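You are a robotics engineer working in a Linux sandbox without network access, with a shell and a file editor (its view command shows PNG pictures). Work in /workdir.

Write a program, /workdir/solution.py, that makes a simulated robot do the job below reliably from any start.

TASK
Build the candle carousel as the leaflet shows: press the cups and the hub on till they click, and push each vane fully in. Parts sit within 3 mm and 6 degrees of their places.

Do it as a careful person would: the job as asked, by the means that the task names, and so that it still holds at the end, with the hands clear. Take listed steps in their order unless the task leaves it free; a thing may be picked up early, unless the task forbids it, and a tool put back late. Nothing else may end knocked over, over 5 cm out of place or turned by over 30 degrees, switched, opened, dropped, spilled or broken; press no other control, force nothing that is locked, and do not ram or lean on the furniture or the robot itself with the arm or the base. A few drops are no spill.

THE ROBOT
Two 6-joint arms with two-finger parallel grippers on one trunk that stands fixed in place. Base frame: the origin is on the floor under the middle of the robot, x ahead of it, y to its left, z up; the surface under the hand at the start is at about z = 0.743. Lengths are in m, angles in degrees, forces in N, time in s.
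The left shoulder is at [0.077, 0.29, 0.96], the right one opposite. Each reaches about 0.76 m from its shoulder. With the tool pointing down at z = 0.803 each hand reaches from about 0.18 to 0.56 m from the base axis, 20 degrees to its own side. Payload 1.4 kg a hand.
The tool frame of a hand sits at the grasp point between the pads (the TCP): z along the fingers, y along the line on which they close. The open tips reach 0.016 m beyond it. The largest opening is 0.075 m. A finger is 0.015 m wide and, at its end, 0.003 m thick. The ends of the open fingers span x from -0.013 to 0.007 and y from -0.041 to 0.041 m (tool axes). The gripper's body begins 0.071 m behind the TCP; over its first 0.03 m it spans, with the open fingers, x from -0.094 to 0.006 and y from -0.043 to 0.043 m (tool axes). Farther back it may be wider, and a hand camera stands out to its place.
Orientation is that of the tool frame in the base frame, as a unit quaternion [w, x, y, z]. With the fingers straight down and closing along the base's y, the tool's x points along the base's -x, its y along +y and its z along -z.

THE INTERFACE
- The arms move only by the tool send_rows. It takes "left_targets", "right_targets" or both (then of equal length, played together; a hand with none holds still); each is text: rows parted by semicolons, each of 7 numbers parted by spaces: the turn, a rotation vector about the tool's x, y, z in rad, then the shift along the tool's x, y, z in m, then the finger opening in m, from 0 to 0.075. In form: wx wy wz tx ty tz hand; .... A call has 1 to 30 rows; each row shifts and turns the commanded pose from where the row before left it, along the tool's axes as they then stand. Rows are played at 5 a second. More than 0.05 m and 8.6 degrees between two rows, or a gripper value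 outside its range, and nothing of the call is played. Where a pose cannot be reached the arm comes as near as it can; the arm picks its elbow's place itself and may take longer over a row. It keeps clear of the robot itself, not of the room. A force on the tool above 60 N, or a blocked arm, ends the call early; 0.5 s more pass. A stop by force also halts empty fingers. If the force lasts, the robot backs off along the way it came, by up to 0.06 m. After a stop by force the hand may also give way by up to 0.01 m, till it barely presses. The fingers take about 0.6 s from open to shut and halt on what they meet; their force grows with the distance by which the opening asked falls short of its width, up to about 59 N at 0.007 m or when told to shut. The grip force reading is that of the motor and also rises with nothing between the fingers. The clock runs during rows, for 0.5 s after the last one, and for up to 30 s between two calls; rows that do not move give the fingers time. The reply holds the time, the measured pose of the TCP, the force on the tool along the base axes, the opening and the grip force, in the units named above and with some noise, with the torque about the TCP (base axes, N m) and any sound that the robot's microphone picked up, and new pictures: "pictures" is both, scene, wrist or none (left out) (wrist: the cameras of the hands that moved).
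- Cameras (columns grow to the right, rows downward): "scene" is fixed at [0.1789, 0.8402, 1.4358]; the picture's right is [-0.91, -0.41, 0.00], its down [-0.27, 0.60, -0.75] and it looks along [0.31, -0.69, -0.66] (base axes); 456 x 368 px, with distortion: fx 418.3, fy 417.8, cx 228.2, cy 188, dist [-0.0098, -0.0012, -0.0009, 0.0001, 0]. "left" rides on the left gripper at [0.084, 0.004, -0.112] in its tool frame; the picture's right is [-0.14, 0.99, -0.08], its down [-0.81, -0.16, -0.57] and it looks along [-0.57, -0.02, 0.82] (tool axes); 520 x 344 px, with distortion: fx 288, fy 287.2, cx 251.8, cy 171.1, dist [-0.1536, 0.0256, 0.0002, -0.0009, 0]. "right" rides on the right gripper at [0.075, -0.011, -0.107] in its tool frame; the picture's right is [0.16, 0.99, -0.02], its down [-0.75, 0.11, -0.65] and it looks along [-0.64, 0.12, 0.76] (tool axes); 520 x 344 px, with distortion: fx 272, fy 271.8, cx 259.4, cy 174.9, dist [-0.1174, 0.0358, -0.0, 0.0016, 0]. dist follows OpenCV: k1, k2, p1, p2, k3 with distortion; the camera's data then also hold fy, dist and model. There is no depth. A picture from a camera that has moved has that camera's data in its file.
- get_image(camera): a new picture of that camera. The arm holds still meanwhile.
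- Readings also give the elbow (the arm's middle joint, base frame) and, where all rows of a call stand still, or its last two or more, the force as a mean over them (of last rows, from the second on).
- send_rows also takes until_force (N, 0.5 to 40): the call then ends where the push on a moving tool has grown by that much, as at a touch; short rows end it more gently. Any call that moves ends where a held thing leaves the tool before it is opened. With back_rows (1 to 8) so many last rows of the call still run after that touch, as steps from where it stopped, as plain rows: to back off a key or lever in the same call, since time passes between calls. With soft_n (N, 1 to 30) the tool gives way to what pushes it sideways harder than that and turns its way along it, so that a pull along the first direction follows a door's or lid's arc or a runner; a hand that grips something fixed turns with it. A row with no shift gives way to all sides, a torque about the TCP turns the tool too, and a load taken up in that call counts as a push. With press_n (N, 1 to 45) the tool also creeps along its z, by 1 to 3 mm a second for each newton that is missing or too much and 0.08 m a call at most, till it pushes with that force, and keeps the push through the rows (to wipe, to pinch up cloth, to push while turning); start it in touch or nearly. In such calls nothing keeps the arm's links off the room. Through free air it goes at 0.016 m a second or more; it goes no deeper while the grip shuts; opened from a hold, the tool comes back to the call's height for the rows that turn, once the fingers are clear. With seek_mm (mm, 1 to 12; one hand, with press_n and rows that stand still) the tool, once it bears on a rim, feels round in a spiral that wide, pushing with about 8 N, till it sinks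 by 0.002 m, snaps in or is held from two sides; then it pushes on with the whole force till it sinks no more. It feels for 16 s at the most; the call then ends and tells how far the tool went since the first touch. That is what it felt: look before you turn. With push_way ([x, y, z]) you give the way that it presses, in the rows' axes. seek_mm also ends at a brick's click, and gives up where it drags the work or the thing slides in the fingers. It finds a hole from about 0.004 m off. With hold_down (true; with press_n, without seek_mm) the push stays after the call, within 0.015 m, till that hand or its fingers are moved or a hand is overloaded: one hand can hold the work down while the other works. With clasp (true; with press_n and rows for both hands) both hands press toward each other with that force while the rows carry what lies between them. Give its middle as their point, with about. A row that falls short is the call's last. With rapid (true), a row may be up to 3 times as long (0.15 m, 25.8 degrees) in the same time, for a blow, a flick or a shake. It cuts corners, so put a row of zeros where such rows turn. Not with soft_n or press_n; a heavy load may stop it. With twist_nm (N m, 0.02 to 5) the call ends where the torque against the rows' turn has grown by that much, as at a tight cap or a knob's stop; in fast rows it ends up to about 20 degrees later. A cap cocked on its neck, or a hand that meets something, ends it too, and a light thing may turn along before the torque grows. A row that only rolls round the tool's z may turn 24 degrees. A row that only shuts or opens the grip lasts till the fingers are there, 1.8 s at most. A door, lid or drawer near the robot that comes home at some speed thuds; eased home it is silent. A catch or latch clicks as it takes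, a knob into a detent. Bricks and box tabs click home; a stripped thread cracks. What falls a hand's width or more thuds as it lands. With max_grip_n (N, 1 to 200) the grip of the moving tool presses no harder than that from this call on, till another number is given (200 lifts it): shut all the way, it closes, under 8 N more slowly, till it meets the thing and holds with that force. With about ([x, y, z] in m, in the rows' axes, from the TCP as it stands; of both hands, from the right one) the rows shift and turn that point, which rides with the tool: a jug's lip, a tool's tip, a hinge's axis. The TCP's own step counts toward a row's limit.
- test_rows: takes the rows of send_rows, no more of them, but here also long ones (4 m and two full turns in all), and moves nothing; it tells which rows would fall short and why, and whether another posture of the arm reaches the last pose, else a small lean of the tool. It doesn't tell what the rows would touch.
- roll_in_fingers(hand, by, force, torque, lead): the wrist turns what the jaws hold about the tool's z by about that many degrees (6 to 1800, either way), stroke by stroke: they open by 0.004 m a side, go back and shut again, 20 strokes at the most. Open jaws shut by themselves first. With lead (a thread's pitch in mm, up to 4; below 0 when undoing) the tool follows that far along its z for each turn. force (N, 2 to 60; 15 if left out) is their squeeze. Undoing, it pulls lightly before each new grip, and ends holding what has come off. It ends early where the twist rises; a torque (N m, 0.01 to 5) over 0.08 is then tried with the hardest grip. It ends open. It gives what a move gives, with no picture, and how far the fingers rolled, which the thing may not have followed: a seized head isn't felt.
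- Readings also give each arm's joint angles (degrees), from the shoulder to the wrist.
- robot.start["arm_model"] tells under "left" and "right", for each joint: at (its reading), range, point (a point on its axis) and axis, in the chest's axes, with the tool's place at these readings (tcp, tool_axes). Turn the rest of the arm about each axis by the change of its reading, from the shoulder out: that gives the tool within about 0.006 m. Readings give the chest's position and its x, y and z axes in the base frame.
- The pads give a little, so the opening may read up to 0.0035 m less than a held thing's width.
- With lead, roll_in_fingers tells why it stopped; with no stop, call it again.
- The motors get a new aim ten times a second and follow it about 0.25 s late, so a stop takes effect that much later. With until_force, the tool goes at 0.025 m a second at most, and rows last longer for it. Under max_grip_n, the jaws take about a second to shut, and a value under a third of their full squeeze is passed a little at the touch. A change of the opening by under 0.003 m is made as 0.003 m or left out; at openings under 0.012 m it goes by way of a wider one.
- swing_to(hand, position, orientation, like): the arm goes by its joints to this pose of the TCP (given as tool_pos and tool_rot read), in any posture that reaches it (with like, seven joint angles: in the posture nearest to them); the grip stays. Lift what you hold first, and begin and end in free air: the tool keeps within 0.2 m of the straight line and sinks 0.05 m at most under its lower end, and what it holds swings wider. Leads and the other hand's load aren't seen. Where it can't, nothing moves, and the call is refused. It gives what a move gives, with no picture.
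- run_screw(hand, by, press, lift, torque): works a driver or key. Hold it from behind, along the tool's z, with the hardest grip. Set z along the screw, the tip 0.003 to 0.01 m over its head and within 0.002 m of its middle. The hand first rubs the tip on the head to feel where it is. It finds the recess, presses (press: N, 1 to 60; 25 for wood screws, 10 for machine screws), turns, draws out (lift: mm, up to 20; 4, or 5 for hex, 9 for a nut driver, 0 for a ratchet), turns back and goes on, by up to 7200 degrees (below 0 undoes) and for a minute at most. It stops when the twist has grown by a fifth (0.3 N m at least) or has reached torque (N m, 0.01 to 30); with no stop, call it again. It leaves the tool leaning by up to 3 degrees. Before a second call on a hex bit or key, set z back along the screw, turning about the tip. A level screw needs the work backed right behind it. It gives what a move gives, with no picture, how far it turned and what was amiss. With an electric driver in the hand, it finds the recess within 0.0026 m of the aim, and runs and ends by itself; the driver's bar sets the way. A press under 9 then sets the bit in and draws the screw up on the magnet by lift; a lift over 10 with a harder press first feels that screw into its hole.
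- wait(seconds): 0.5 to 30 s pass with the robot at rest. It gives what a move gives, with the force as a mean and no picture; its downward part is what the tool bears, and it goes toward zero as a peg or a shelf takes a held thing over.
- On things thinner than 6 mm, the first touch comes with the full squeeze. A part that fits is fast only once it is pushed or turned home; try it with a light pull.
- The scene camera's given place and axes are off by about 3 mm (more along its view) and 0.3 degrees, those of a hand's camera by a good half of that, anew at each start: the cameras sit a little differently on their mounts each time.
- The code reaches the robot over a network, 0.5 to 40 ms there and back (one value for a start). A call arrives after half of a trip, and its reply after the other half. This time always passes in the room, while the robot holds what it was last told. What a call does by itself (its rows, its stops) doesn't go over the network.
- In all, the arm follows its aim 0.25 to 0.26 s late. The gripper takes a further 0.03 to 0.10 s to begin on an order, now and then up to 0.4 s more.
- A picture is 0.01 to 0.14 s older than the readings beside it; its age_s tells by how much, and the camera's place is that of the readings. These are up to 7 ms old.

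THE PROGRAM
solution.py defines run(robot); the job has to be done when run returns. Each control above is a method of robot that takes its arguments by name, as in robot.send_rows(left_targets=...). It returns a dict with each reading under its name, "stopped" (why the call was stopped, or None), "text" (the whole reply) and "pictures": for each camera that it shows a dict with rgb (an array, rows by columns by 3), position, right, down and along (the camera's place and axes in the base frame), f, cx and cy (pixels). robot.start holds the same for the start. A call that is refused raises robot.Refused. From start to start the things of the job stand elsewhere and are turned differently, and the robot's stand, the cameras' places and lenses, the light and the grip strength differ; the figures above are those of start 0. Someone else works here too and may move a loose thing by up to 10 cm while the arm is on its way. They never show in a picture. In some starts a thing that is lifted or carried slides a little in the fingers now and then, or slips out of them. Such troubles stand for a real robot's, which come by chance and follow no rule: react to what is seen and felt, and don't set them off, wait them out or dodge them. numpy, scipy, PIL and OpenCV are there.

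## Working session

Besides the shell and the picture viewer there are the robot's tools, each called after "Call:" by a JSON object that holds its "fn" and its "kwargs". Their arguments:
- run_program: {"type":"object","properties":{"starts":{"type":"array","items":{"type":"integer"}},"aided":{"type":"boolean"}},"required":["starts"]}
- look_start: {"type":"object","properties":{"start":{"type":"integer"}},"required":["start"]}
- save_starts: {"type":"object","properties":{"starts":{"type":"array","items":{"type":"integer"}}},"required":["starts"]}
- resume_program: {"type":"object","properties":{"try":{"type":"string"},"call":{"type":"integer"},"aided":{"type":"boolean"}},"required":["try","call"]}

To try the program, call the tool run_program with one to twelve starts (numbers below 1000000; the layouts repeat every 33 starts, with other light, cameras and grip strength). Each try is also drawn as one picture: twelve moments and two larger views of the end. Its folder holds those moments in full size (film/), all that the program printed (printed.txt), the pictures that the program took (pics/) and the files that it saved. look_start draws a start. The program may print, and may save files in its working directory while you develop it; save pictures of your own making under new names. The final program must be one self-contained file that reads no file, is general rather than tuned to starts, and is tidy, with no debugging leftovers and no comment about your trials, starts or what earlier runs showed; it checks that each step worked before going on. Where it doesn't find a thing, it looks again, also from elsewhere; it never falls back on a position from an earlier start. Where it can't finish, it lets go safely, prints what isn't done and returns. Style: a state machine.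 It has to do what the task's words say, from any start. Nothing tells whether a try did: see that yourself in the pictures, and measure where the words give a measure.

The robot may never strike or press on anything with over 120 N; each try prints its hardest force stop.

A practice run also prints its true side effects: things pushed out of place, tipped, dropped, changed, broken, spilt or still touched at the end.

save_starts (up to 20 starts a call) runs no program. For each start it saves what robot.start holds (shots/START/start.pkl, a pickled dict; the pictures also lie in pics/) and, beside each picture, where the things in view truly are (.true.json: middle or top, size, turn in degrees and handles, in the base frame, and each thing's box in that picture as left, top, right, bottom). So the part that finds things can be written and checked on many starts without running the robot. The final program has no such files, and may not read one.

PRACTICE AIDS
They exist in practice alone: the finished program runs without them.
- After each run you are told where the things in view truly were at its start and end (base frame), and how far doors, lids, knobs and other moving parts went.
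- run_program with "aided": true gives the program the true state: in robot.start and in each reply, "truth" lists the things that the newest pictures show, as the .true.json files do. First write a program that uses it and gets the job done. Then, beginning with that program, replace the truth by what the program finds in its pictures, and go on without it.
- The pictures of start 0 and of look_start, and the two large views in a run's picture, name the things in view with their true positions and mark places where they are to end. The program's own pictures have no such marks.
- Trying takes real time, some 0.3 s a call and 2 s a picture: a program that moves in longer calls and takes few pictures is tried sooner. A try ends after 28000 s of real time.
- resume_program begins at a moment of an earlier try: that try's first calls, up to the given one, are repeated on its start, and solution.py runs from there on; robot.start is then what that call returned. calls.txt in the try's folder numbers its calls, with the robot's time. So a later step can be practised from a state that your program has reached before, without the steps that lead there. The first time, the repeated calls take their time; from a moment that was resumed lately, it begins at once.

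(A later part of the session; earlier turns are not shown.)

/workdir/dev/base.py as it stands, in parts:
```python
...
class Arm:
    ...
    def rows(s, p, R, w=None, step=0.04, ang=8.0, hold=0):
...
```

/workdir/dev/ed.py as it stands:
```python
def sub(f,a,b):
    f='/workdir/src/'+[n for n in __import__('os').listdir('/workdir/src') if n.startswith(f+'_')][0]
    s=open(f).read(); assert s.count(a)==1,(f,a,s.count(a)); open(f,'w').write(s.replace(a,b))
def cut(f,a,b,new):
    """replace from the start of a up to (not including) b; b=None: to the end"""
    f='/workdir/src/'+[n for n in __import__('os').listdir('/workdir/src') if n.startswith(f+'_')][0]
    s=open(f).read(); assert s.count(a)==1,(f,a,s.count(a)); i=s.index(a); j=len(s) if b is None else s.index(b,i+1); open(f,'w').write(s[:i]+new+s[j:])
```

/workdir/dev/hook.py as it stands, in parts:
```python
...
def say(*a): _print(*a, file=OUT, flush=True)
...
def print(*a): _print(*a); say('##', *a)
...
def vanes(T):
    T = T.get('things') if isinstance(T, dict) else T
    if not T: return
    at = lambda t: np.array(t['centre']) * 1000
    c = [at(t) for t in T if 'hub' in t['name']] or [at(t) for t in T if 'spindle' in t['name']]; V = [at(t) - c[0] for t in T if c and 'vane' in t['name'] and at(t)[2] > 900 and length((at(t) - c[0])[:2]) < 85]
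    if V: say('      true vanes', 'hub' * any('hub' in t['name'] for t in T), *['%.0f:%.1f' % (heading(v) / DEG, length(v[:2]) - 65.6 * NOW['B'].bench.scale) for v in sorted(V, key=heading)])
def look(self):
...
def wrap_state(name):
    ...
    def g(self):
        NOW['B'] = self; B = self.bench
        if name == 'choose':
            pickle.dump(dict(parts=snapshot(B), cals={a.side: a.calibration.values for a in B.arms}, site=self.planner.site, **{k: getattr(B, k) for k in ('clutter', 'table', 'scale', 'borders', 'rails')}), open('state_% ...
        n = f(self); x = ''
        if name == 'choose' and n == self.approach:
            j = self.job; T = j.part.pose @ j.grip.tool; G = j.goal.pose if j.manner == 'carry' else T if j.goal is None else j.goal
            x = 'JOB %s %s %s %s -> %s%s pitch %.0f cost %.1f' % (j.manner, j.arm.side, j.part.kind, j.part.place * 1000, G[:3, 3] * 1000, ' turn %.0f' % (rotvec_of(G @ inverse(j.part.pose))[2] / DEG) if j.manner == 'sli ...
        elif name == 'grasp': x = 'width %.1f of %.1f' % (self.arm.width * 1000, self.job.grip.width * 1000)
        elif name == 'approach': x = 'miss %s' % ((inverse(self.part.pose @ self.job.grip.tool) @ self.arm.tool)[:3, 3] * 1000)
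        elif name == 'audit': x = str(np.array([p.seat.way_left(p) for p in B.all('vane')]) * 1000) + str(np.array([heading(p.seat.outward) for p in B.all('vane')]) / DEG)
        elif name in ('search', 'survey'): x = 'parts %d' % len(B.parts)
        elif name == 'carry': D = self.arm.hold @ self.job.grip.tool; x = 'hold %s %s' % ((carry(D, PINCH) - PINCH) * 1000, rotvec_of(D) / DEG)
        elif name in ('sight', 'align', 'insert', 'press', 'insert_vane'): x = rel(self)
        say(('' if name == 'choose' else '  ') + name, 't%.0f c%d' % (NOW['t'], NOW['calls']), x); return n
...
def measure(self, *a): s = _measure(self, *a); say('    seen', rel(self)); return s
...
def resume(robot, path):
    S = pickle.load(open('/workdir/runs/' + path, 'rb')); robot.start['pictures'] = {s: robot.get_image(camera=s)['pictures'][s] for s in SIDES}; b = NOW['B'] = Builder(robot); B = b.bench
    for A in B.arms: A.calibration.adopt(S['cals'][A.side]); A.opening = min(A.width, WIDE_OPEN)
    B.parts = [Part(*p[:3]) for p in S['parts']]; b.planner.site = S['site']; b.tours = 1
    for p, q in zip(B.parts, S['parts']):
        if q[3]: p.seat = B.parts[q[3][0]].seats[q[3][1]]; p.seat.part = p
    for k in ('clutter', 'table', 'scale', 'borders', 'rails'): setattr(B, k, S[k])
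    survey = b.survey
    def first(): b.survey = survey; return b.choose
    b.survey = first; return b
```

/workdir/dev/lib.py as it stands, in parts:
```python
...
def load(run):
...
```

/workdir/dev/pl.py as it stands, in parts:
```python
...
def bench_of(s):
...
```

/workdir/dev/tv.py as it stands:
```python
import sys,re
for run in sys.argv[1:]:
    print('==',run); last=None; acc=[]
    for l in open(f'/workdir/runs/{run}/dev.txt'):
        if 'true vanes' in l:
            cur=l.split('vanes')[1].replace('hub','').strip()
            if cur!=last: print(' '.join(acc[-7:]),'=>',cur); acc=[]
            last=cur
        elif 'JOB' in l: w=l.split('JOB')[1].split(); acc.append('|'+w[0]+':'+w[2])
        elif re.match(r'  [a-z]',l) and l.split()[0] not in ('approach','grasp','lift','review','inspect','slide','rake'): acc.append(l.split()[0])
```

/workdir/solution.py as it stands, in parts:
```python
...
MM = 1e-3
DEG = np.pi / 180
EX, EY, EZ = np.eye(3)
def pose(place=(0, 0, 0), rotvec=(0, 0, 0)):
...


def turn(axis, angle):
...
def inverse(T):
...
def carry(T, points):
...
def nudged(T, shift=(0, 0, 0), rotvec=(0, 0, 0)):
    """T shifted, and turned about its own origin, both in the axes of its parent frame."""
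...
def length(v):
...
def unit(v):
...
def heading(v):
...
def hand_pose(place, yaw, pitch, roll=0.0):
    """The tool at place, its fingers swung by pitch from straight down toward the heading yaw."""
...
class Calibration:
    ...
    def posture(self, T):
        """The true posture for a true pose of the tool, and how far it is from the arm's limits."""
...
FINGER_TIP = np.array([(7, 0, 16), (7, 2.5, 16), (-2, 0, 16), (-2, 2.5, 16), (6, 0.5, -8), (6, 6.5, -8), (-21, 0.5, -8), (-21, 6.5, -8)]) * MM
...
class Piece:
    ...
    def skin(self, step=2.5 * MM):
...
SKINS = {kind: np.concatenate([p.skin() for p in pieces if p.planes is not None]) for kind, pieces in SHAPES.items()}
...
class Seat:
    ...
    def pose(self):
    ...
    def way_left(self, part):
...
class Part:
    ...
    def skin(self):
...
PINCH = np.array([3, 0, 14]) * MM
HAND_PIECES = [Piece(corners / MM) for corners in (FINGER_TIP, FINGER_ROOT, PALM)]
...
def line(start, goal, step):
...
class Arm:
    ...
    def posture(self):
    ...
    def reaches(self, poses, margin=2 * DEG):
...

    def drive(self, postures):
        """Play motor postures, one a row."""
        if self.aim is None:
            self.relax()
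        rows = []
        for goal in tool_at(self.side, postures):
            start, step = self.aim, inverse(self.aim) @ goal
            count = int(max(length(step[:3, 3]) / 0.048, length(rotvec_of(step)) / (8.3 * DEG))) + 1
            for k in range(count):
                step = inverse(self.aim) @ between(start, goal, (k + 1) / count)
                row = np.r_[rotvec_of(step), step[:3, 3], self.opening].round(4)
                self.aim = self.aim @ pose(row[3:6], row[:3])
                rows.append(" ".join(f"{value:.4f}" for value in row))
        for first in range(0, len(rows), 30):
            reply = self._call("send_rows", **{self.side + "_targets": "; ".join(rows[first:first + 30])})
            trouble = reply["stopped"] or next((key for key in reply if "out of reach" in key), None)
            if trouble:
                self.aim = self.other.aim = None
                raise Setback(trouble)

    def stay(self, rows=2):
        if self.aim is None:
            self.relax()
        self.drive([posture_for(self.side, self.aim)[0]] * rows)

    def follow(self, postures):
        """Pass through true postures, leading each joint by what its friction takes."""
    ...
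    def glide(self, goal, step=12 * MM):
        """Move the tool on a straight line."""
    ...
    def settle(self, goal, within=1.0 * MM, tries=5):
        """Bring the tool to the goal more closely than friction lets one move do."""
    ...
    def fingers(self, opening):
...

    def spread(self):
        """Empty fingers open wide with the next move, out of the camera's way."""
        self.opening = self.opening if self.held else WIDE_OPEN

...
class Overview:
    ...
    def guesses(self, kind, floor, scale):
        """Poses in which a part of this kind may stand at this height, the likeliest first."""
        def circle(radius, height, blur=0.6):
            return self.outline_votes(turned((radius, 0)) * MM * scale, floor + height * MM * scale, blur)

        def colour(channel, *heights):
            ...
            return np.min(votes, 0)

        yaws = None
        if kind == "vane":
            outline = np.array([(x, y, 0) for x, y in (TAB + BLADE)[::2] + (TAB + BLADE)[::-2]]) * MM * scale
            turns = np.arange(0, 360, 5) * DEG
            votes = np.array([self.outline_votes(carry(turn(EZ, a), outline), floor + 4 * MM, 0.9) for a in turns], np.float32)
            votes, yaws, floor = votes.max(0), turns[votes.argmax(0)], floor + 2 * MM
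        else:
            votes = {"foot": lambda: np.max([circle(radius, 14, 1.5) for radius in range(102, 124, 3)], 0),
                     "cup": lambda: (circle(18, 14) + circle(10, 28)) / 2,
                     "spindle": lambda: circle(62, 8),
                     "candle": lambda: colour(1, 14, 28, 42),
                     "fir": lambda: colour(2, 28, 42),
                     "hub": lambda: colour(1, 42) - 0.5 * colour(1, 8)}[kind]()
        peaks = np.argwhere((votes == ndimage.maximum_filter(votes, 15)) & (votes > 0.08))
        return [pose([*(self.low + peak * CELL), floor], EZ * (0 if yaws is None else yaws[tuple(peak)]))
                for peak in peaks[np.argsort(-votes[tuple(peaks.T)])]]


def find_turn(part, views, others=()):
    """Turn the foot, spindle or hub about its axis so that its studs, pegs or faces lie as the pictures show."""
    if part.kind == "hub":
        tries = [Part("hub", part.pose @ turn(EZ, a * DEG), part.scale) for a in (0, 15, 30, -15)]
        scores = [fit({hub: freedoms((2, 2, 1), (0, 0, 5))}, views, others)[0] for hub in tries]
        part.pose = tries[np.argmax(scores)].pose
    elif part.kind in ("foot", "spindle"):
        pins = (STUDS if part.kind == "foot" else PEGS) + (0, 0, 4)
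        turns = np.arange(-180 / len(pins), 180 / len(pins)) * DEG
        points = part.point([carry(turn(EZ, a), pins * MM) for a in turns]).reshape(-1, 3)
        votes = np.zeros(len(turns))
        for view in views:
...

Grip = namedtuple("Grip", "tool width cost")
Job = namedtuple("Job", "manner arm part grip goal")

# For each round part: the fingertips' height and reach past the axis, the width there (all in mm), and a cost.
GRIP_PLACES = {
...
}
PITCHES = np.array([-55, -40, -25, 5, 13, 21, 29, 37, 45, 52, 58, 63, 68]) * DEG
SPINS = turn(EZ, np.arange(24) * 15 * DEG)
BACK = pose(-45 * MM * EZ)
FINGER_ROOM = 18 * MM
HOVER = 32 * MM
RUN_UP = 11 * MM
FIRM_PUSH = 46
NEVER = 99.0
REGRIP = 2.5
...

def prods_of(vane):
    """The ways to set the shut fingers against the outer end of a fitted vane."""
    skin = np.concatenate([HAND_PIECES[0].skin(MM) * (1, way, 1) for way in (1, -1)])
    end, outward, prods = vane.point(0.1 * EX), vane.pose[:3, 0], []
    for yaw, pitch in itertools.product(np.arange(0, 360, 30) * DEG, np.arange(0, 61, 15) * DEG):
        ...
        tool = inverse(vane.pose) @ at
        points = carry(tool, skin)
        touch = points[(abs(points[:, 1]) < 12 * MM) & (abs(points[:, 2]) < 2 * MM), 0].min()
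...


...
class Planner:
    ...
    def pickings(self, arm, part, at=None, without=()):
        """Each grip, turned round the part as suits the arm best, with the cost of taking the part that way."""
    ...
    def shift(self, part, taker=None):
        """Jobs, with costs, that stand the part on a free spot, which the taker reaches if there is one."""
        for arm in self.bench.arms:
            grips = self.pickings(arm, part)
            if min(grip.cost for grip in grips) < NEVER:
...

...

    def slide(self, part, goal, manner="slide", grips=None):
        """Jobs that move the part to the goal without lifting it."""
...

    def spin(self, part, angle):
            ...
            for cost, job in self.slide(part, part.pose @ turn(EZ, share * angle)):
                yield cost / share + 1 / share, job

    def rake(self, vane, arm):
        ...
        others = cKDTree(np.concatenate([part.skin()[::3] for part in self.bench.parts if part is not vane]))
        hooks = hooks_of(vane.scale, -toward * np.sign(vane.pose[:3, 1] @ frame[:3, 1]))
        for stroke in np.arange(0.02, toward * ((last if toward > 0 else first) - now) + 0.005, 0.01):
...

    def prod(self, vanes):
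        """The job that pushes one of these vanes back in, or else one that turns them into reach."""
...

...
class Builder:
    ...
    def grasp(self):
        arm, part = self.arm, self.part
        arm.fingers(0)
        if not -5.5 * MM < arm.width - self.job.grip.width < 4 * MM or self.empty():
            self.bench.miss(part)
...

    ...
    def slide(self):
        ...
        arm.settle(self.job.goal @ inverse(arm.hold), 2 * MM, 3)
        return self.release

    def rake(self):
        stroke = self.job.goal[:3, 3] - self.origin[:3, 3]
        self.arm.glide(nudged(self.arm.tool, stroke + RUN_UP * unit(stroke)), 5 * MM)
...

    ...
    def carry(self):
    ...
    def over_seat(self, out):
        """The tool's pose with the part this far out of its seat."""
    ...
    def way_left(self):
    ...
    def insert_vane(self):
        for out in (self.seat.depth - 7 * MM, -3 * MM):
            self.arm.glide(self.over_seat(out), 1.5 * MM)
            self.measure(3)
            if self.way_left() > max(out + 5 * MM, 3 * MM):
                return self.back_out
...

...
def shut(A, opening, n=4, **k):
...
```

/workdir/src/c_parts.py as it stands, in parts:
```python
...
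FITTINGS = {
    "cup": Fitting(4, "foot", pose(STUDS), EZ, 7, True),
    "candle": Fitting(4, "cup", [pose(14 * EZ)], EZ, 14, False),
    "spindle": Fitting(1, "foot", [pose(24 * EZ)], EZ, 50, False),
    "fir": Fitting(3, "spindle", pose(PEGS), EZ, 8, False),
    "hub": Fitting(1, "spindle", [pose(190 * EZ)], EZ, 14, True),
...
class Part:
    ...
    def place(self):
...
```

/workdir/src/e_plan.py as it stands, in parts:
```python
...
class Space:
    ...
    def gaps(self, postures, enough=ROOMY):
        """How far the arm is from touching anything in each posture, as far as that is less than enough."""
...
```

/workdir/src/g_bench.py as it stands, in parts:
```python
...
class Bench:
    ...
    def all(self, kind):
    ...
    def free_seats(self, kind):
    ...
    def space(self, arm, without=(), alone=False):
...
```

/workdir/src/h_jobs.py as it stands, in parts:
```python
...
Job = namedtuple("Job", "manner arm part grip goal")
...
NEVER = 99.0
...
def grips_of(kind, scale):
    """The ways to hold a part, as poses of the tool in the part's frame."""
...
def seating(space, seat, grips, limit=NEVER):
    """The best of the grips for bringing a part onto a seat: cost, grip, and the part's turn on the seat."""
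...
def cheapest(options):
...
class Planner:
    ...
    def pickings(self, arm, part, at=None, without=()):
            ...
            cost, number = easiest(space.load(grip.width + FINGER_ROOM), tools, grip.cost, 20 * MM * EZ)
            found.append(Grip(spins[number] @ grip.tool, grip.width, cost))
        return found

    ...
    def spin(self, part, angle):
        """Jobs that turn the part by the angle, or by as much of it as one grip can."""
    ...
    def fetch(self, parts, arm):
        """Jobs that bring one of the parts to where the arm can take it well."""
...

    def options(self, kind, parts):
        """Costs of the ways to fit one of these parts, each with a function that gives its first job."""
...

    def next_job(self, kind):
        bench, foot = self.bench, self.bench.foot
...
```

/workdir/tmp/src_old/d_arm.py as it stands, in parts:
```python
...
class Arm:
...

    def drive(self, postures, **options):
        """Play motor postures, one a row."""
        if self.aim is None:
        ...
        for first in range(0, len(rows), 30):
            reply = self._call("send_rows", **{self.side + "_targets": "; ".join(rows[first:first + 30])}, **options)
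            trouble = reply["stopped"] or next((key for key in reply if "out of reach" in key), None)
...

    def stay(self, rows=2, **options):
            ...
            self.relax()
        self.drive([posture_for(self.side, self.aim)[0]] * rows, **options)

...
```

```bash
cd /workdir/dev && cat > _e.py <<'E'
from ed import *
sub('d','''    def drive(self, postures):
''','''    def drive(self, postures, **options):
''')
sub('d','''"; ".join(rows[first:first + 30])})''','''"; ".join(rows[first:first + 30])}, **options)''')
sub('d','''    def stay(self, rows=2):''','''    def stay(self, rows, **options):''')
sub('d','''self.aim)[0]] * rows)''','''self.aim)[0]] * rows, **options)''')
sub('d','''    def spread(self):''','''    def shut(self, squeeze):
        self.opening = 0.0
        self.stay(8, max_grip_n=squeeze)

    def spread(self):''')
sub('h','''Grip = namedtuple("Grip", "tool width cost")''','''FULL_SQUEEZE, TAPER_SQUEEZE, LIGHT_SQUEEZE = 200, 15, 5
Grip = namedtuple("Grip", "tool width cost squeeze", defaults=[FULL_SQUEEZE])''')
cut('h','''# For each round part''','''PITCHES =''','''# For each round part: the fingertips' height and reach past the axis, the width there (all in mm), a cost, and the
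# squeeze. Tapered parts shoot out of a hard grip.
GRIP_PLACES = {
    "foot": [(32, 6, 5.4, 0, FULL_SQUEEZE)],
    "cup": [(17, 2, 23, 0, FULL_SQUEEZE)],
    "candle": [(26, 7, 18, 0, FULL_SQUEEZE), (48, 3, 18, 0.6, FULL_SQUEEZE)],
    "spindle": [(130, 8, 18, 0, FULL_SQUEEZE)],
    "fir": [(9, 3, 29, 0, FULL_SQUEEZE), (26.5, 3, 24.2, 1.5, TAPER_SQUEEZE), (39.5, 3, 17, 2.0, TAPER_SQUEEZE)],
    "hub": [(31.5, 3, 22, 0, FULL_SQUEEZE)],
}
''')
sub('h','RUN_UP = 11 * MM','RUN_UP = 11 * MM\nHOOK_ROOM = 4.5 * MM')
cut('h','''    if kind == "vane":
        return [Grip(hand_pose((53''','''def prods_of''','''    if kind == "vane":
        ways = [(2, 8, 0), *itertools.product([8], (-8, 0, 10, 20, 30), (0, -6, 6))]
        return [Grip(turn(EX, roll * DEG) @ hand_pose((53 * scale * MM, 0, (abs(roll) / 3 - below) * MM), np.pi, lean * DEG)
                     @ pose(-FINGER_TIP[0]), 30 * scale * MM, abs(lean - 12) / 50 + 0.15 * abs(roll) + 2 * (below < 5), TAPER_SQUEEZE)
                for below, lean, roll in ways]
    return [Grip(hand_pose(EZ * (height * scale + past * np.cos(pitch) + 4 * abs(np.sin(pitch))) * MM, 0, pitch)
                 @ pose((-3 * MM, 0, (past - 16) * MM)), width * scale * MM, cost + abs(pitch - 30 * DEG) / (100 * DEG), squeeze)
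            for height, past, width, cost, squeeze in GRIP_PLACES[kind] for pitch in PITCHES]


def hooks_of(vane, pull):
    """The ways to set the fingertips behind a vane's long edge, each with the pose into which it turns the vane.

    Both tips side by side set that edge square to the pull; shut and sideways they reach farther.
    """
    side, hooks = -np.sign(vane.pose[:3, 1] @ pull), []
    edge = pose(np.array((74, 19.4 * side, 0)) * vane.scale * MM, EZ * side * 102.3 * DEG)
    square = pose((vane.pose @ edge)[:3, 3], EZ * heading(-pull))
    for pitch, roll in itertools.product(np.arange(20, 61, 5) * DEG, (0, -90 * DEG, 90 * DEG)):
        tool = hand_pose((0, 14 * MM * side, -6 * MM), 0, pitch, roll) @ pose(-FINGER_TIP[0] + 4.5 * MM * EX * bool(roll))
        points = carry(tool, SHUT_TIPS)
        tool = square @ nudged(tool, (HOOK_ROOM - points[abs(points[:, 2]) < 2 * MM, 0].min()) * EX)
        hooks.append((Grip(inverse(vane.pose) @ tool, 24 * MM * (not roll) - FINGER_ROOM, pitch + abs(roll)),
                      vane.pose if roll else square @ inverse(edge)))
    return hooks


''')
sub('h','''    skin = np.concatenate([HAND_PIECES[0].skin(MM) * (1, way, 1) for way in (1, -1)])
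''','')
sub('h','points = carry(tool, skin)','points = carry(tool, SHUT_TIPS)')
sub('h','BACK = pose(-45','SHUT_TIPS = np.concatenate([HAND_PIECES[0].skin(MM) * (1, way, 1) for way in (1, -1)])\nBACK = pose(-45')
sub('h','''                yield cost / share + 1 / share, job
''','''                yield cost / share + 1 / share, job._replace(grip=job.grip._replace(squeeze=LIGHT_SQUEEZE)) if part.seat else job
''')
cut('h','''        hooks = hooks_of(vane.scale''','''    def prod(self''','''        hooks = [(hook, left) for hook, left in hooks_of(vane, toward * frame[:3, 1]) if arm.reaches(vane.pose @ hook.tool)]
        for distance in np.arange(0.005, toward * ((last if toward > 0 else first) - now) + 0.012, 0.01):
            stroke, again = toward * distance * frame[:3, 1], {}
            for hook, left in hooks:
                end = nudged(left, stroke)
                if (hook.width > 0 or 0.02 < distance < 0.06) and others.query(carry(end, SKINS["vane"][::5] * vane.scale))[0].min() > 8 * MM:
                    if hook.width not in again:
                        again[hook.width] = min(REGRIP + 0.5, *(grip.cost for grip in self.pickings(arm, vane, end)))
                    for cost, job in self.slide(vane, nudged(vane.pose, stroke), "rake", [hook], [arm]):
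                        yield cost + 2 * again[hook.width] - 2 * distance, job._replace(goal=(stroke, end))

''')
sub('h','''manner="slide", grips=None):''','''manner="slide", grips=None, arms=None):''')
sub('h','''        for arm in self.bench.arms:
            start, way =''','''        for arm in arms or self.bench.arms:
            start, way =''')
sub('i','''        arm.fingers(0)
        if not -5.5''','''        arm.shut(self.job.grip.squeeze)
        if not -5.5''')
sub('i','''        arm.fingers(0)
        arm.held = self.part''','''        arm.shut(self.job.grip.squeeze)
        arm.held = self.part''')
cut('i','''        stroke = self.job.goal[:3, 3]''','''        return self.release

    def prod''','''        stroke, end = self.job.goal
        goal = nudged(self.arm.tool, stroke + HOOK_ROOM * unit(stroke))
        self.arm.glide(nudged(goal, 8 * MM * unit(stroke)), 5 * MM)
        self.part.pose = end
''')
sub('i','''        for out in (self.seat.depth - 7 * MM, -3 * MM):
            self.arm.glide(self.over_seat(out), 1.5 * MM)
            self.measure(3)
            if self.way_left() > max(out + 5 * MM, 3 * MM):''','''        for out in (self.seat.depth - 7 * MM, -3 * MM):
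            self.arm.glide(self.over_seat(out), 1.5 * MM)
            self.measure(3)
            if self.way_left() > max(out, 0) + 5 * MM:''')
E
python _e.py && python - <<'E'
s=open('/workdir/dev/hook.py').read()
s=s.replace("T if j.goal is None else j.goal","T if j.goal is None else j.goal[1] if j.manner == 'rake' else j.goal")
s=s.replace("    if V: say('      true vanes'","    if V: say('      true vanes t%.0f' % NOW['t']")
open('/workdir/dev/hook.py','w').write(s)
E
cat > x2.py <<'E'

def slide(self):
    arm = self.arm; say('   grasped'); arm.look()
    arm.follow(arm.calibration.posture(line(self.part.pose, self.job.goal, 6 * MM) @ inverse(arm.hold))[0])
    arm.settle(self.job.goal @ inverse(arm.hold), 2 * MM, 3); say('   turned'); arm.look()
    return self.release
Builder.slide = slide; wrap_state('slide')
def rake(self):
    stroke, end = self.job.goal; A = self.arm; T = A.tool; total = length(stroke) + HOOK_ROOM + 8 * MM; F = self.bench.rails[0][:3, :3]
    for d in np.linspace(0, total, 5):
        G = nudged(T, d * unit(stroke)); A.glide(G, 5 * MM); A.stay(3); say('   raking', d * 1000, (carry(A.tool, PINCH) - carry(G, PINCH)) @ F * 1000, A.force @ F)
    self.part.pose = end
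    return self.release
Builder.rake = rake; wrap_state('rake')
def run(robot): resume(robot, '036_start71/state_1024.pkl').run()
E
cat pl.py; cd .. && cat src/*.py dev/hook.py dev/x2.py > solution.py
```

```text
from lib import *
def bench_of(s):
    S = pickle.load(open(f'/workdir/tmp/scene{s}.pkl', 'rb')); B = Bench(FakeRobot(s%33))
    for A in B.arms: A.calibration.adopt(S['cals'][A.side])
    B.parts = [Part(*p) for p in S['parts']]; B.foot = B.parts[0]; B.unseen_height = 0; B.table = B.parts[0].place[2]; B.scale = B.parts[0].scale; B.map_surroundings(S['marks'])
    return B
def pitch(T): return np.arccos(-T[2,2])/DEG
if __name__=='__main__':
  for s in map(int,sys.argv[1:]):
    B=bench_of(s); P=Planner(B); t=time.time(); out=[]
    for n in range(70):
        if not B.undone(): break
        j=P.next_job(next(iter(B.undone())))
        if j is None: out.append('STUCK %s'%[p.place[:2] for p in B.loose(next(iter(B.undone())))]); break
        tag=j.arm.side[0].upper()+j.part.kind[:3]+'%d'%round(pitch(j.grip.tool))
        if j.manner=='carry':
            c,_,sp=seating(B.space(j.arm,[j.part],True),j.goal,[j.grip]); j.part.pose=j.goal.pose@sp
            if j.goal.base: j.part.seat=j.goal; j.goal.part=j.part
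            out.append(('' if j.goal.base else '>')+tag+(':%.1f'%c if c>1 else ''))
        else:
            D=j.goal@inverse(j.part.pose); out.append('[%s %s%d]'%(tag,'r' if j.grip.width<0 else '',round(length(j.goal[:3,3]-j.part.place)*1000+rotvec_of(D)[2]/DEG))); j.part.pose=j.goal
    print(s,P.site,'n',n,'%ds'%(time.time()-t),' '.join(out),flush=True)
    if not B.undone():
        V=B.all('vane'); o=[]
        while V:
            j=P.prod(V)
            if not j or j.manner!='prod': o.append('SPIN' if j else 'STUCK'); break
            V.remove(j.part); o.append('%s%d:%.1f'%(j.arm.side[0],pitch(j.part.pose@j.grip.tool)+.5,j.grip.cost))
        print('   prods',*o)
```

```bash
cd /workdir/dev && python - <<'E'
s=open('pl.py').read()
s=s.replace("            D=j.goal@inv","            if j.manner=='rake': j=j._replace(goal=j.goal[1])\n            D=j.goal@inv").replace("np.arccos(-T[2,2])","np.arccos(np.clip(-T[2,2],-1,1))")
open('pl.py','w').write(s)
E
(OMP_NUM_THREADS=1 python pl.py 5 2 > ../tmp/o1 2>&1 &  OMP_NUM_THREADS=1 python pl.py 53 47 > ../tmp/o2 2>&1; wait); cat ../tmp/o1 ../tmp/o2 | sed 's/Rcup.*hub[0-9]* L/... L/'
```

```text
5 [0.46 0.03] n 34 83s >Lcup29 >Lfir29 >... Lvan10:1.2 [Lvan30 38] Lvan30:1.6 [Rhub29 30] [Lvan40 88] Lvan30:1.6 [Lhub29 60] Lvan30:1.7 [Lhub29 90] [Lvan40 37] Lvan30:1.5 [Rhub29 30] [Lvan55 108] Lvan30:1.7
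   prods l15:0.1 r15:0.1 r15:0.1 l15:0.3 r30:0.6 l45:1.6
2 [ 0.46 -0.09] n 21 63s >Rcan29 [Rfoo29 113] ... Lvan10:2.1 [Lvan25 47] Lvan30:2.2 STUCK [array([0.44, 0.38]), array([0.48, 0.27]), array([0.5, 0.4]), array([0.57, 0.42])]
53 [ 0.42 -0.13] n 32 68s >... Lvan10:2.1 [Lvan35 46] Lvan8:5.5 [Rhub29 45] [Lvan50 117] Lvan10:1.6 [Rhub29 60] Lvan10:1.0 [Rhub29 60] [Lvan30 46] Lvan10 [Rhub29 30] [Lvan50 117] Lvan30:1.5
   prods r15:0.1 l30:0.1 r15:0.3 l30:0.6 r30:0.6 r30:0.6
47 [ 0.43 -0.08] n 25 63s >... Lvan10:1.0 [Lvan25 46] Lvan30:1.9 [Lvan40 117] [Rhub29 -90] Lvan10 Lvan30:1.3 STUCK [array([0.64, 0.39]), array([0.58, 0.39])]
```

```bash
cd /workdir/dev && cat > p4.py <<'E'
from pl import *
for s in map(int,sys.argv[1:]):
    B=bench_of(s); P=Planner(B); A=B.arms[0]; B.parts=[B.foot]+B.all('vane'); B.foot.pose=pose((0.44,-0.1,B.table)); print(s,B.scale)
    for v in B.all('vane'):
        G=grips_of('vane',v.scale); sp=B.space(A,[v],True).load(G[0].width+FINGER_ROOM); T=v.pose@np.array([g.tool for g in G]); q,m=A.calibration.posture(T)
        print(v.place[:2],'z%.1f'%((v.place[2]-B.table)*1000),'cost',*['%.1f'%min(g.cost,9) for g in P.pickings(A,v)][1::3],'marg',(m/DEG)[1::3].round(),'gap',(sp.gaps(q)*1000)[1::3].round(1))
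E
OMP_NUM_THREADS=1 python p4.py 2 47
```

```text
2 0.9671699323513965
[0.44 0.38] z13.3 cost 2.1 1.8 1.6 1.8 2.7 marg [28. 24. 19. 14.  7.] gap [4.4 4.9 4.9 4.9 4.9]
[0.54 0.28] z14.4 cost 2.1 1.9 2.0 9.0 9.0 marg [12. 10.  6.  1. -5.] gap [4.4 5.1 5.8 5.9 5.9]
[0.48 0.27] z14.2 cost 1.9 2.0 9.0 9.0 9.0 marg [10.  7.  2. -3. -9.] gap [5.4 5.9 6.6 6.7 6.7]
[0.6 0.3] z14.4 cost 2.4 9.0 9.0 9.0 9.0 marg [  8.   3.  -4. -13. -23.] gap [4.9 5.5 4.5 1.3 0.2]
[0.5 0.4] z14.3 cost 2.1 1.7 1.6 1.8 2.4 marg [28. 25. 21. 16. 10.] gap [4.2 5.  5.  5.  5. ]
[0.57 0.42] z14.3 cost 1.9 1.6 1.8 2.4 9.0 marg [13. 13. 10.  7.  1.] gap [5.  5.6 5.6 5.6 5.6]
47 1.00908687309342
[0.51 0.39] z16.3 cost 1.3 1.0 0.7 0.9 1.2 marg [33. 35. 31. 27. 22.] gap [7.1 7.7 8.4 8.4 8.4]
[0.58 0.26] z16.7 cost 9.0 9.0 9.0 9.0 9.0 marg [  4.   1.  -3.  -9. -16.] gap [ 6.8  7.5  7.3  5.5 -0.2]
[0.65 0.26] z16.9 cost 9.0 9.0 9.0 9.0 9.0 marg [-30. -32. -36. -41. -47.] gap [1.1 1.9 1.3 1.7 0.4]
[0.64 0.39] z17.4 cost 9.0 9.0 9.0 9.0 9.0 marg [-33. -31. -30. -30. -32.] gap [3.2 0.9 0.3 0.4 1.7]
[0.58 0.39] z16.7 cost 9.0 9.0 9.0 9.0 9.0 marg [0. 2. 3. 3. 1.] gap [6.8 7.4 8.1 8.1 8.1]
[0.52 0.26] z16.1 cost 1.4 1.1 0.9 1.3 2.2 marg [22. 19. 15. 10.  4.] gap [7.  7.6 8.  8.  8. ]
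```

```bash
cd /workdir/dev && cat > _e.py <<'E'
from ed import *
cut('h','''    def options(self''','''    def next_job''','''    def best_turn(self, table, seats, arm, grips, limit):
        """The cost of seating a part with one of the grips, if below the limit, and the turn that the table needs first."""
        start, least, best = table.pose, NEVER, 0
        for angle in np.outer(np.arange(0, 181, 15), (DEG, -DEG)).ravel()[1:None if FITTINGS[seats[0].kind].count > 1 else 2]:
            effort = bool(angle) + abs(angle) / (180 * DEG)
            if effort + min(grip.cost for grip in grips) < min(least, limit) - 0.2:
                table.pose = start @ turn(EZ, angle)
                space = self.bench.space(arm, (), True)
                cost = effort + min(seating(space, seat, grips, min(least, limit) - effort)[0] for seat in seats)
                if cost < min(least, limit) - 0.2:
                    least, best = cost, angle
        table.pose = start
        return least, best

    def options(self, kind, parts):
        """Costs of the ways to fit one of these parts, each with a function that gives its first job."""
        bench, seats, found, pickings = self.bench, self.bench.free_seats(kind), [], {}
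        table = bench.foot if kind == "candle" else seats[0].base
        for arm in bench.arms:
            space, pickings[arm] = bench.space(arm, (), True), [self.pickings(arm, part) for part in parts]
            for (part, grips), seat in itertools.product(zip(parts, pickings[arm]), seats):
                cost, grip, _ = seating(space, seat, grips)
                found.append((cost, lambda job=Job("carry", arm, part, grip, seat): job))
        for arm in bench.arms:
            grips = [min(alike, key=lambda grip: grip.cost) for alike in zip(*pickings[arm])]
            cost, angle = self.best_turn(table, seats, arm, grips, min(cost for cost, _ in found))
            job = cheapest(self.spin(table, angle)) if angle else None
            found += [(cost, lambda job=job: job)] if job else []
        handy, limit = [grip._replace(cost=grip.cost + REGRIP) for grip in grips_of(kind, bench.scale)], min(cost for cost, _ in found)
        return found + [(self.best_turn(table, seats, arm, handy, limit)[0], lambda arm=arm: cheapest(self.fetch(parts, arm)))
                        for arm in bench.arms]

''')
sub('h','''found.append(Grip(spins[number] @ grip.tool, grip.width, cost))''','''found.append(grip._replace(tool=spins[number] @ grip.tool, cost=cost))''')
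sub('h','''+ 2 * (below < 5), TAPER''','''+ 2 * (below < 5) - 0.5, TAPER''')
E
python _e.py; (OMP_NUM_THREADS=1 python pl.py 46 2 > ../tmp/o1 2>&1 &  OMP_NUM_THREADS=1 python pl.py 53 47 > ../tmp/o2 2>&1; wait); cat ../tmp/o1 ../tmp/o2; OMP_NUM_THREADS=1 python p4.py 53
```

```text
46 [0.42 0.  ] n 30 44s [Lfoo29 70] Rcup21 Rcup21 Lcup37 Rcup21 Rcan29 Rcan29 Lcan29 Lcan21 Rspi37 Rfir45 [Rspi29 15] Lfir45 Rfir58:3.5 Lhub29 Lvan10:1.1 [Lvan35 47] [Rhub29 45] Lvan10 [Lvan50 106] [Lhub29 60] Lvan10:1.0 [Rhub29 45] Lvan20:1.2 [Lvan30 47] [Lhub29 60] Lvan20:1.1 [Lvan45 107] [Rhub29 45] Lvan30:1.3
   prods l15:0.1 r15:0.1 r15:0.1 l30:0.6 r30:0.6 r45:1.6
2 [ 0.46 -0.09] n 31 62s >Rcan29 [Rfoo29 113] Rcup21 Rcup21 Rcup13 Rcup21 Lcan29 Rcan29 Rcan37 Lcan29 Rspi52 Lfir45 [Lspi29 -30] Rfir45 [Rspi29 60] [Rspi29 60] Lfir45 Rhub37 Lvan10:1.6 [Lvan25 47] Lvan30:1.7 [Lvan20 -1] [Rhub29 75] Lvan20:1.2 [Rhub29 60] Lvan20:1.4 [Rhub29 60] Lvan20:1.5 [Lvan20 107] [Rhub29 45] Lvan30:1.5
   prods l15:0.1 r15:0.1 r15:0.1 l30:0.6 r30:0.6 l60:1.3
53 [ 0.42 -0.13] n 33 61s >Rcup29 [Rfoo29 163] Rcup21 Rcup21 Rcup21 Rcup37 Rcan29 Rcan29 Lcan29 Rcan29 Rspi45 Rfir5:1.5 [Rspi29 15] Rfir45 [Rspi29 75] [Rspi29 75] Lfir45 Rhub37 Lvan10:1.6 [Lvan35 46] [Rhub29 45] Lvan10:1.2 [Lvan50 117] [Rhub29 60] Lvan10:1.1 [Rhub29 45] Lvan20 [Lvan30 46] [Rhub29 60] Lvan20 [Lvan50 117] [Rhub29 45] Lvan30
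   prods r15:0.1 l30:0.1 r15:0.3 l30:0.6 r30:0.6 r30:0.6
47 [ 0.43 -0.08] n 31 50s >Rcup29 >Rcup29 [Rfoo37 195] Rcup29 Rcup29 Rcup13 Rcup13 Lcan29 Lcan29 Rcan29 Rcan29 Rspi45 [Lspi29 -15] Lfir45 [Lspi29 -30] Rfir45 Rfir63:3.7 Rhub29 Lvan10 [Rhub29 30] Lvan12:1.9 [Lvan40 117] [Rhub29 45] Lvan20 [Rhub29 90] Lvan10 [Rhub29 45] Lvan12:1.5 [Lvan35 117] [Rhub29 45] Lvan30
   prods l15:0.1 r15:0.1 r15:0.3 l30:0.6 r30:0.6 l60:1.3
53 1.0063307036269296
[0.68 0.17] z16.6 cost 9.0 9.0 9.0 9.0 9.0 marg [-53. -55. -59. -64. -71.] gap [-0.2 -0.1  0.1  0.9  1.4]
[0.63 0.31] z16.3 cost 9.0 9.0 9.0 9.0 9.0 marg [-21. -20. -19. -19. -21.] gap [ 0.4  0.6  0.2  0.2 -0.3]
[0.7  0.31] z16.1 cost 9.0 9.0 9.0 9.0 9.0 marg [-55. -54. -53. -53. -55.] gap [ 0.2  0.2 -0.1 -0.1 -0.1]
[0.62 0.18] z16.7 cost 9.0 9.0 9.0 9.0 9.0 marg [-19. -22. -26. -32. -39.] gap [-0.4  0.9 -0.2  3.3  1.9]
[0.55 0.18] z15.6 cost 1.2 1.0 1.5 9.0 9.0 marg [14. 11.  6. -0. -9.] gap [6.  6.9 6.9 6.9 6.3]
[0.56 0.32] z15.8 cost 1.1 0.6 0.4 0.5 1.1 marg [12. 14. 15. 14. 12.] gap [6.7 7.3 7.7 7.7 7.7]
```

```bash
cd /workdir && cat src/*.py dev/hook.py dev/x2.py > solution.py
```

```text
(no output)
```

Call:
{"fn": "resume_program", "kwargs": {"try": "036_start71", "call": 1024, "aided": true}}

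```text
start 71: the program crashed; ended at 1308 s after 2 calls; force stops 0; side effects: none; picture: runs/042_start71/film.png
truly, at the start (base frame, m): carousel foot middle [0.666, 0.022, 0.774], turned 25.0 degrees; carousel spindle middle [0.661, -0.25, 0.835], turned -92.0 degrees; little fir middle [0.421, -0.122, 0.768], turned 179.0 degrees; little fir middle [0.596, 0.214, 0.768], turned -48.0 degrees; little fir middle [0.458, -0.05, 0.768], turned -172.0 degrees; red candle middle [0.36, 0.4, 0.771], turned 131.0 degrees; red candle middle [0.465, 0.594, 0.771], turned -155.0 degrees; red candle middle [0.364, 0.486, 0.771], turned 127.0 degrees; red candle middle [0.5, -0.296, 0.771], turned 120.0 degrees; fan vane middle [0.588, 0.471, 0.756], turned -103.0 degrees; fan vane middle [0.648, 0.457, 0.756], turned -103.0 degrees; fan vane middle [0.707, 0.443, 0.756], turned -103.0 degrees; fan vane middle [0.558, 0.343, 0.756], turned -103.0 degrees; fan vane middle [0.617, 0.329, 0.756], turned -103.0 degrees; fan vane middle [0.677, 0.315, 0.756], turned -103.0 degrees; candle cup middle [0.39, 0.145, 0.753], turned -165.0 degrees
truly, at the end (base frame, m): carousel foot middle [0.457, 0.029, 0.774], turned 64.0 degrees; carousel spindle middle [0.457, 0.029, 0.858], turned 53.0 degrees; little fir middle [0.489, 0.005, 0.799], turned -85.0 degrees; little fir middle [0.42, 0.013, 0.799], turned 4.0 degrees; little fir middle [0.461, 0.069, 0.799], turned 167.0 degrees; red candle middle [0.536, 0.057, 0.801], turned 90.0 degrees; red candle middle [0.484, -0.05, 0.802], turned 132.0 degrees; red candle middle [0.378, 0.001, 0.801], turned 54.0 degrees; red candle middle [0.429, 0.11, 0.801], turned 168.0 degrees; fan vane middle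 [0.588, 0.471, 0.756], turned -103.0 degrees; fan vane middle [0.648, 0.457, 0.756], turned -103.0 degrees; fan vane middle [0.707, 0.443, 0.756], turned -103.0 degrees; fan vane middle [0.558, 0.343, 0.756], turned -103.0 degrees; fan vane middle [0.617, 0.329, 0.756], turned -103.0 degrees; fan vane middle [0.677, 0.315, 0.756], turned -103.0 degrees; candle cup middle [0.536, 0.057, 0.769], turned 165.0 degrees
Traceback (most recent call last):
  File "solution.py", line 2126, in run
    def run(robot): resume(robot, '036_start71/state_1024.pkl').run()
                    ~~~~~~~~~~~~~~~~~~~~~~~~~~~~~~~~~~~~~~~~~~~~~~~^^
  File "solution.py", line 1673, in run
    state = state()
  File "solution.py", line 2082, in g
    n = f(self); x = ''
  File "solution.py", line 1743, in choose
    self.job = self.planner.next_job(kind) if kind else self.planner.prod(self.slack)
               ~~~~~~~~~~~~~~~~~~~~~^^^^^^
  File "solution.py", line 1640, in next_job
    self.site = foot.place[:2]
                ^^^^^^^^^^
AttributeError: 'NoneType' object has no attribute 'place'
```

```bash
cd /workdir; python - <<'E'
s=open('/workdir/dev/tv.py').read()
s=s.replace("cur=l.split('vanes')[1].replace('hub','').strip()","cur=re.sub(r' t\\d+','',l.split('vanes')[1]).replace('hub','h').strip()")
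s=s.replace("        elif re.match","        elif l.strip() in ('grasped','turned') or l.startswith('## S'): acc.append(l.strip()[:50])\n        elif re.match")
open('/workdir/dev/tv.py','w').write(s)
E
python dev/tv.py 042_start71 | cut -c1-150; grep -m10 raking runs/042_start71/dev.txt; grep "  audit" runs/042_start71/dev.txt
```

```text
== 042_start71
```

```bash
cd /workdir && sed -i "s/b.planner.site = S\['site'\]; b.tours = 1/b.planner.site = S['site']; b.tours = 1; B.foot = B.all('foot')[0]; B.unseen_height = 0.0/" dev/hook.py && cat src/*.py dev/hook.py dev/x2.py > solution.py
```

```text
(no output)
```

Call:
{"fn": "resume_program", "kwargs": {"try": "036_start71", "call": 1024, "aided": true}}

```text
start 71: the program ran to its end; ended at 2566 s after 889 calls; force stops 0; side effects: none; picture: runs/043_start71/film.png
truly, at the start (base frame, m): carousel foot middle [0.666, 0.022, 0.774], turned 25.0 degrees; carousel spindle middle [0.661, -0.25, 0.835], turned -92.0 degrees; little fir middle [0.421, -0.122, 0.768], turned 179.0 degrees; little fir middle [0.596, 0.214, 0.768], turned -48.0 degrees; little fir middle [0.458, -0.05, 0.768], turned -172.0 degrees; red candle middle [0.36, 0.4, 0.771], turned 131.0 degrees; red candle middle [0.465, 0.594, 0.771], turned -155.0 degrees; red candle middle [0.364, 0.486, 0.771], turned 127.0 degrees; red candle middle [0.5, -0.296, 0.771], turned 120.0 degrees; fan vane middle [0.588, 0.471, 0.756], turned -103.0 degrees; fan vane middle [0.648, 0.457, 0.756], turned -103.0 degrees; fan vane middle [0.707, 0.443, 0.756], turned -103.0 degrees; fan vane middle [0.558, 0.343, 0.756], turned -103.0 degrees; fan vane middle [0.617, 0.329, 0.756], turned -103.0 degrees; fan vane middle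 [0.677, 0.315, 0.756], turned -103.0 degrees; candle cup middle [0.39, 0.145, 0.753], turned -165.0 degrees
truly, at the end (base frame, m): carousel foot middle [0.456, 0.025, 0.774], turned 64.0 degrees; carousel spindle middle [0.456, 0.025, 0.858], turned -175.0 degrees; little fir middle [0.452, 0.066, 0.799], turned 47.0 degrees; little fir middle [0.492, 0.008, 0.799], turned 136.0 degrees; little fir middle [0.423, 0.002, 0.799], turned -62.0 degrees; red candle middle [0.535, 0.053, 0.801], turned 90.0 degrees; red candle middle [0.483, -0.054, 0.802], turned 132.0 degrees; red candle middle [0.376, -0.003, 0.801], turned 54.0 degrees; red candle middle [0.428, 0.105, 0.801], turned 168.0 degrees; fan vane middle [0.522, 0.014, 0.951], turned -10.0 degrees; fan vane middle [0.433, 0.087, 0.951], turned 110.0 degrees; fan vane middle [0.393, 0.036, 0.951], turned 170.0 degrees; fan vane middle [0.48, -0.041, 0.949], turned -70.0 degrees; fan vane middle [0.498, 0.151, 0.741], turned -177.0 degrees; fan vane middle [0.502, 0.081, 0.949], turned 49.0 degrees; candle cup middle [0.535, 0.053, 0.769], turned 165.0 degrees
A vane is fitted.
Setback in 'carry': stopped in row 16 (left hand): the held thing left the tool; the commanded pose is now the measured one
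Setback in 'grasp': stopped in row 1 (left hand): the held thing left the tool; the commanded pose is now the measured one
A vane is fitted.
Setback in 'approach': a vane is not where it was
A vane is fitted.
A vane is fitted.
Setback in 'approach': a vane is not where it was
A vane is fitted.
Setback in 'choose': no way to fit a vane
Setback in 'grasp': stopped in row 1 (left hand): the held thing left the tool; the commanded pose is now the measured one
Setback in 'choose': no way to fit a vane
Setback in 'choose': no way to fit a vane
Setback in 'choose': no way to fit a vane
Setback in 'choose': no way to fit a vane
Setback in 'choose': no way to fit a vane
Setback in 'choose': no way to fit a vane
Setback in 'choose': no way to fit a vane
Setback in 'choose': no way to fit a vane
Not done: 1 x vane not fitted.
```

```bash
cd /workdir; python dev/tv.py 043_start71 | cut -c1-150; grep -m10 raking runs/043_start71/dev.txt; grep "  audit" runs/043_start71/dev.txt
```

```text
== 043_start71
|carry:vane carry sight => 159:24.1
align => 159:13.0
 => 159:-0.6
insert_vane release => 158:1.7
|carry:vane ## Setback in 'carry': stopped in row 16 (left han recover search survey |slide:hub grasped => 158:2.0
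turned => 117:2.3
|carry:vane ## Setback in 'grasp': stopped in row 1 (left hand recover |carry:vane carry sight align => 118:2.8 178:11.3
 => 118:3.7 178:11.3
 => 118:3.7 179:0.3
insert_vane release => 119:4.6 179:2.3
|rake:vane release |slide:hub grasped => 119:4.6 179:1.3
turned => 105:5.5 164:1.6
|carry:vane ## Setback in 'approach': a vane is not where it w recover search |carry:vane carry sight => -135:23.4 105:5.5 164:1.6
align => -136:10.7 105:5.5 164:2.6
 => -134:0.1 105:6.7 165:2.3
insert_vane release => -134:2.2 106:7.0 166:3.3
|rake:vane release |slide:hub grasped => -134:2.9 106:7.0 167:4.0
turned => 50:6.0 110:3.2 170:2.2
release => 49:6.6 110:4.1 170:5.2
|carry:vane carry sight => -129:23.9 49:6.6 110:4.1 170:5.2
 => -130:23.0 49:6.6 110:4.1 170:5.2
align => -129:10.3 50:7.4 110:4.1 170:7.3
 => -128:-0.1 50:8.2 111:4.5 171:8.2
 => -128:-0.1 51:8.9 111:4.5 171:8.2
insert_vane release => -129:1.1 51:8.3 111:4.8 171:9.1
|rake:vane release |rake:vane release |slide:hub grasped => -129:1.1 52:9.9 112:6.1 171:10.1
turned => -24:9.5 35:5.3 95:9.5 155:1.0
release => -25:10.0 35:5.3 95:9.5 155:1.9
recover search |rake:vane release |carry:vane carry sight => -144:23.7 -25:10.0 35:5.3 95:9.5 155:1.9
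 => -144:21.7 -25:10.0 35:5.3 95:9.5 155:1.9
 => -144:23.1 -25:10.0 35:5.3 95:9.5 155:1.9
align => -144:10.9 -25:10.0 35:6.7 94:10.4 155:2.3
 => -144:0.1 -24:10.4 35:6.7 94:11.4 154:3.7
insert_vane release => -145:1.7 -24:9.5 36:5.9 96:11.6 156:5.1
## Setback in 'choose': no way to fit a vane recover search |slide:hub grasped => -145:1.7 -24:9.1 36:5.9 96:10.7 156:5.1
turned => -69:9.8 -9:7.2 50:11.0 110:4.1 170:1.3
release => -70:10.4 -10:6.4 50:11.0 111:4.5 171:2.1
|carry:vane ## Setback in 'grasp': stopped in row 1 (left hand recover ## Setback in 'choose': no way to fit a vane recover => -70:9.5 -9:6.2 51:11.7 
   raking 0.0 [0.3 1.2 0.7] [-0.7  2.  -0.1]
   raking 19.374999999999996 [0.2 5.2 3.3] [-1.   4.3 -0.2]
   raking 38.74999999999999 [-1.6  7.8  5.8] [-0.9  3.8  0.7]
   raking 58.124999999999986 [-0.6  8.9  5.8] [-0.9  3.8  0.6]
   raking 77.49999999999999 [-1.6  9.9  6. ] [-0.7  2.7  0.7]
   raking 0.0 [0.5 0.3 0.5] [ 0.4 -1.   0.2]
   raking 34.37499999999999 [0.2 5.1 4.7] [-1.   4.1  0.1]
   raking 68.74999999999999 [-0.8  5.4  5. ] [-0.7  3.  -0.1]
   raking 103.125 [-0.8  6.5  5.1] [-0.5  2.6 -0.1]
   raking 137.49999999999997 [-1.1  6.1  5.1] [-0.4  2.7 -0.4]
```

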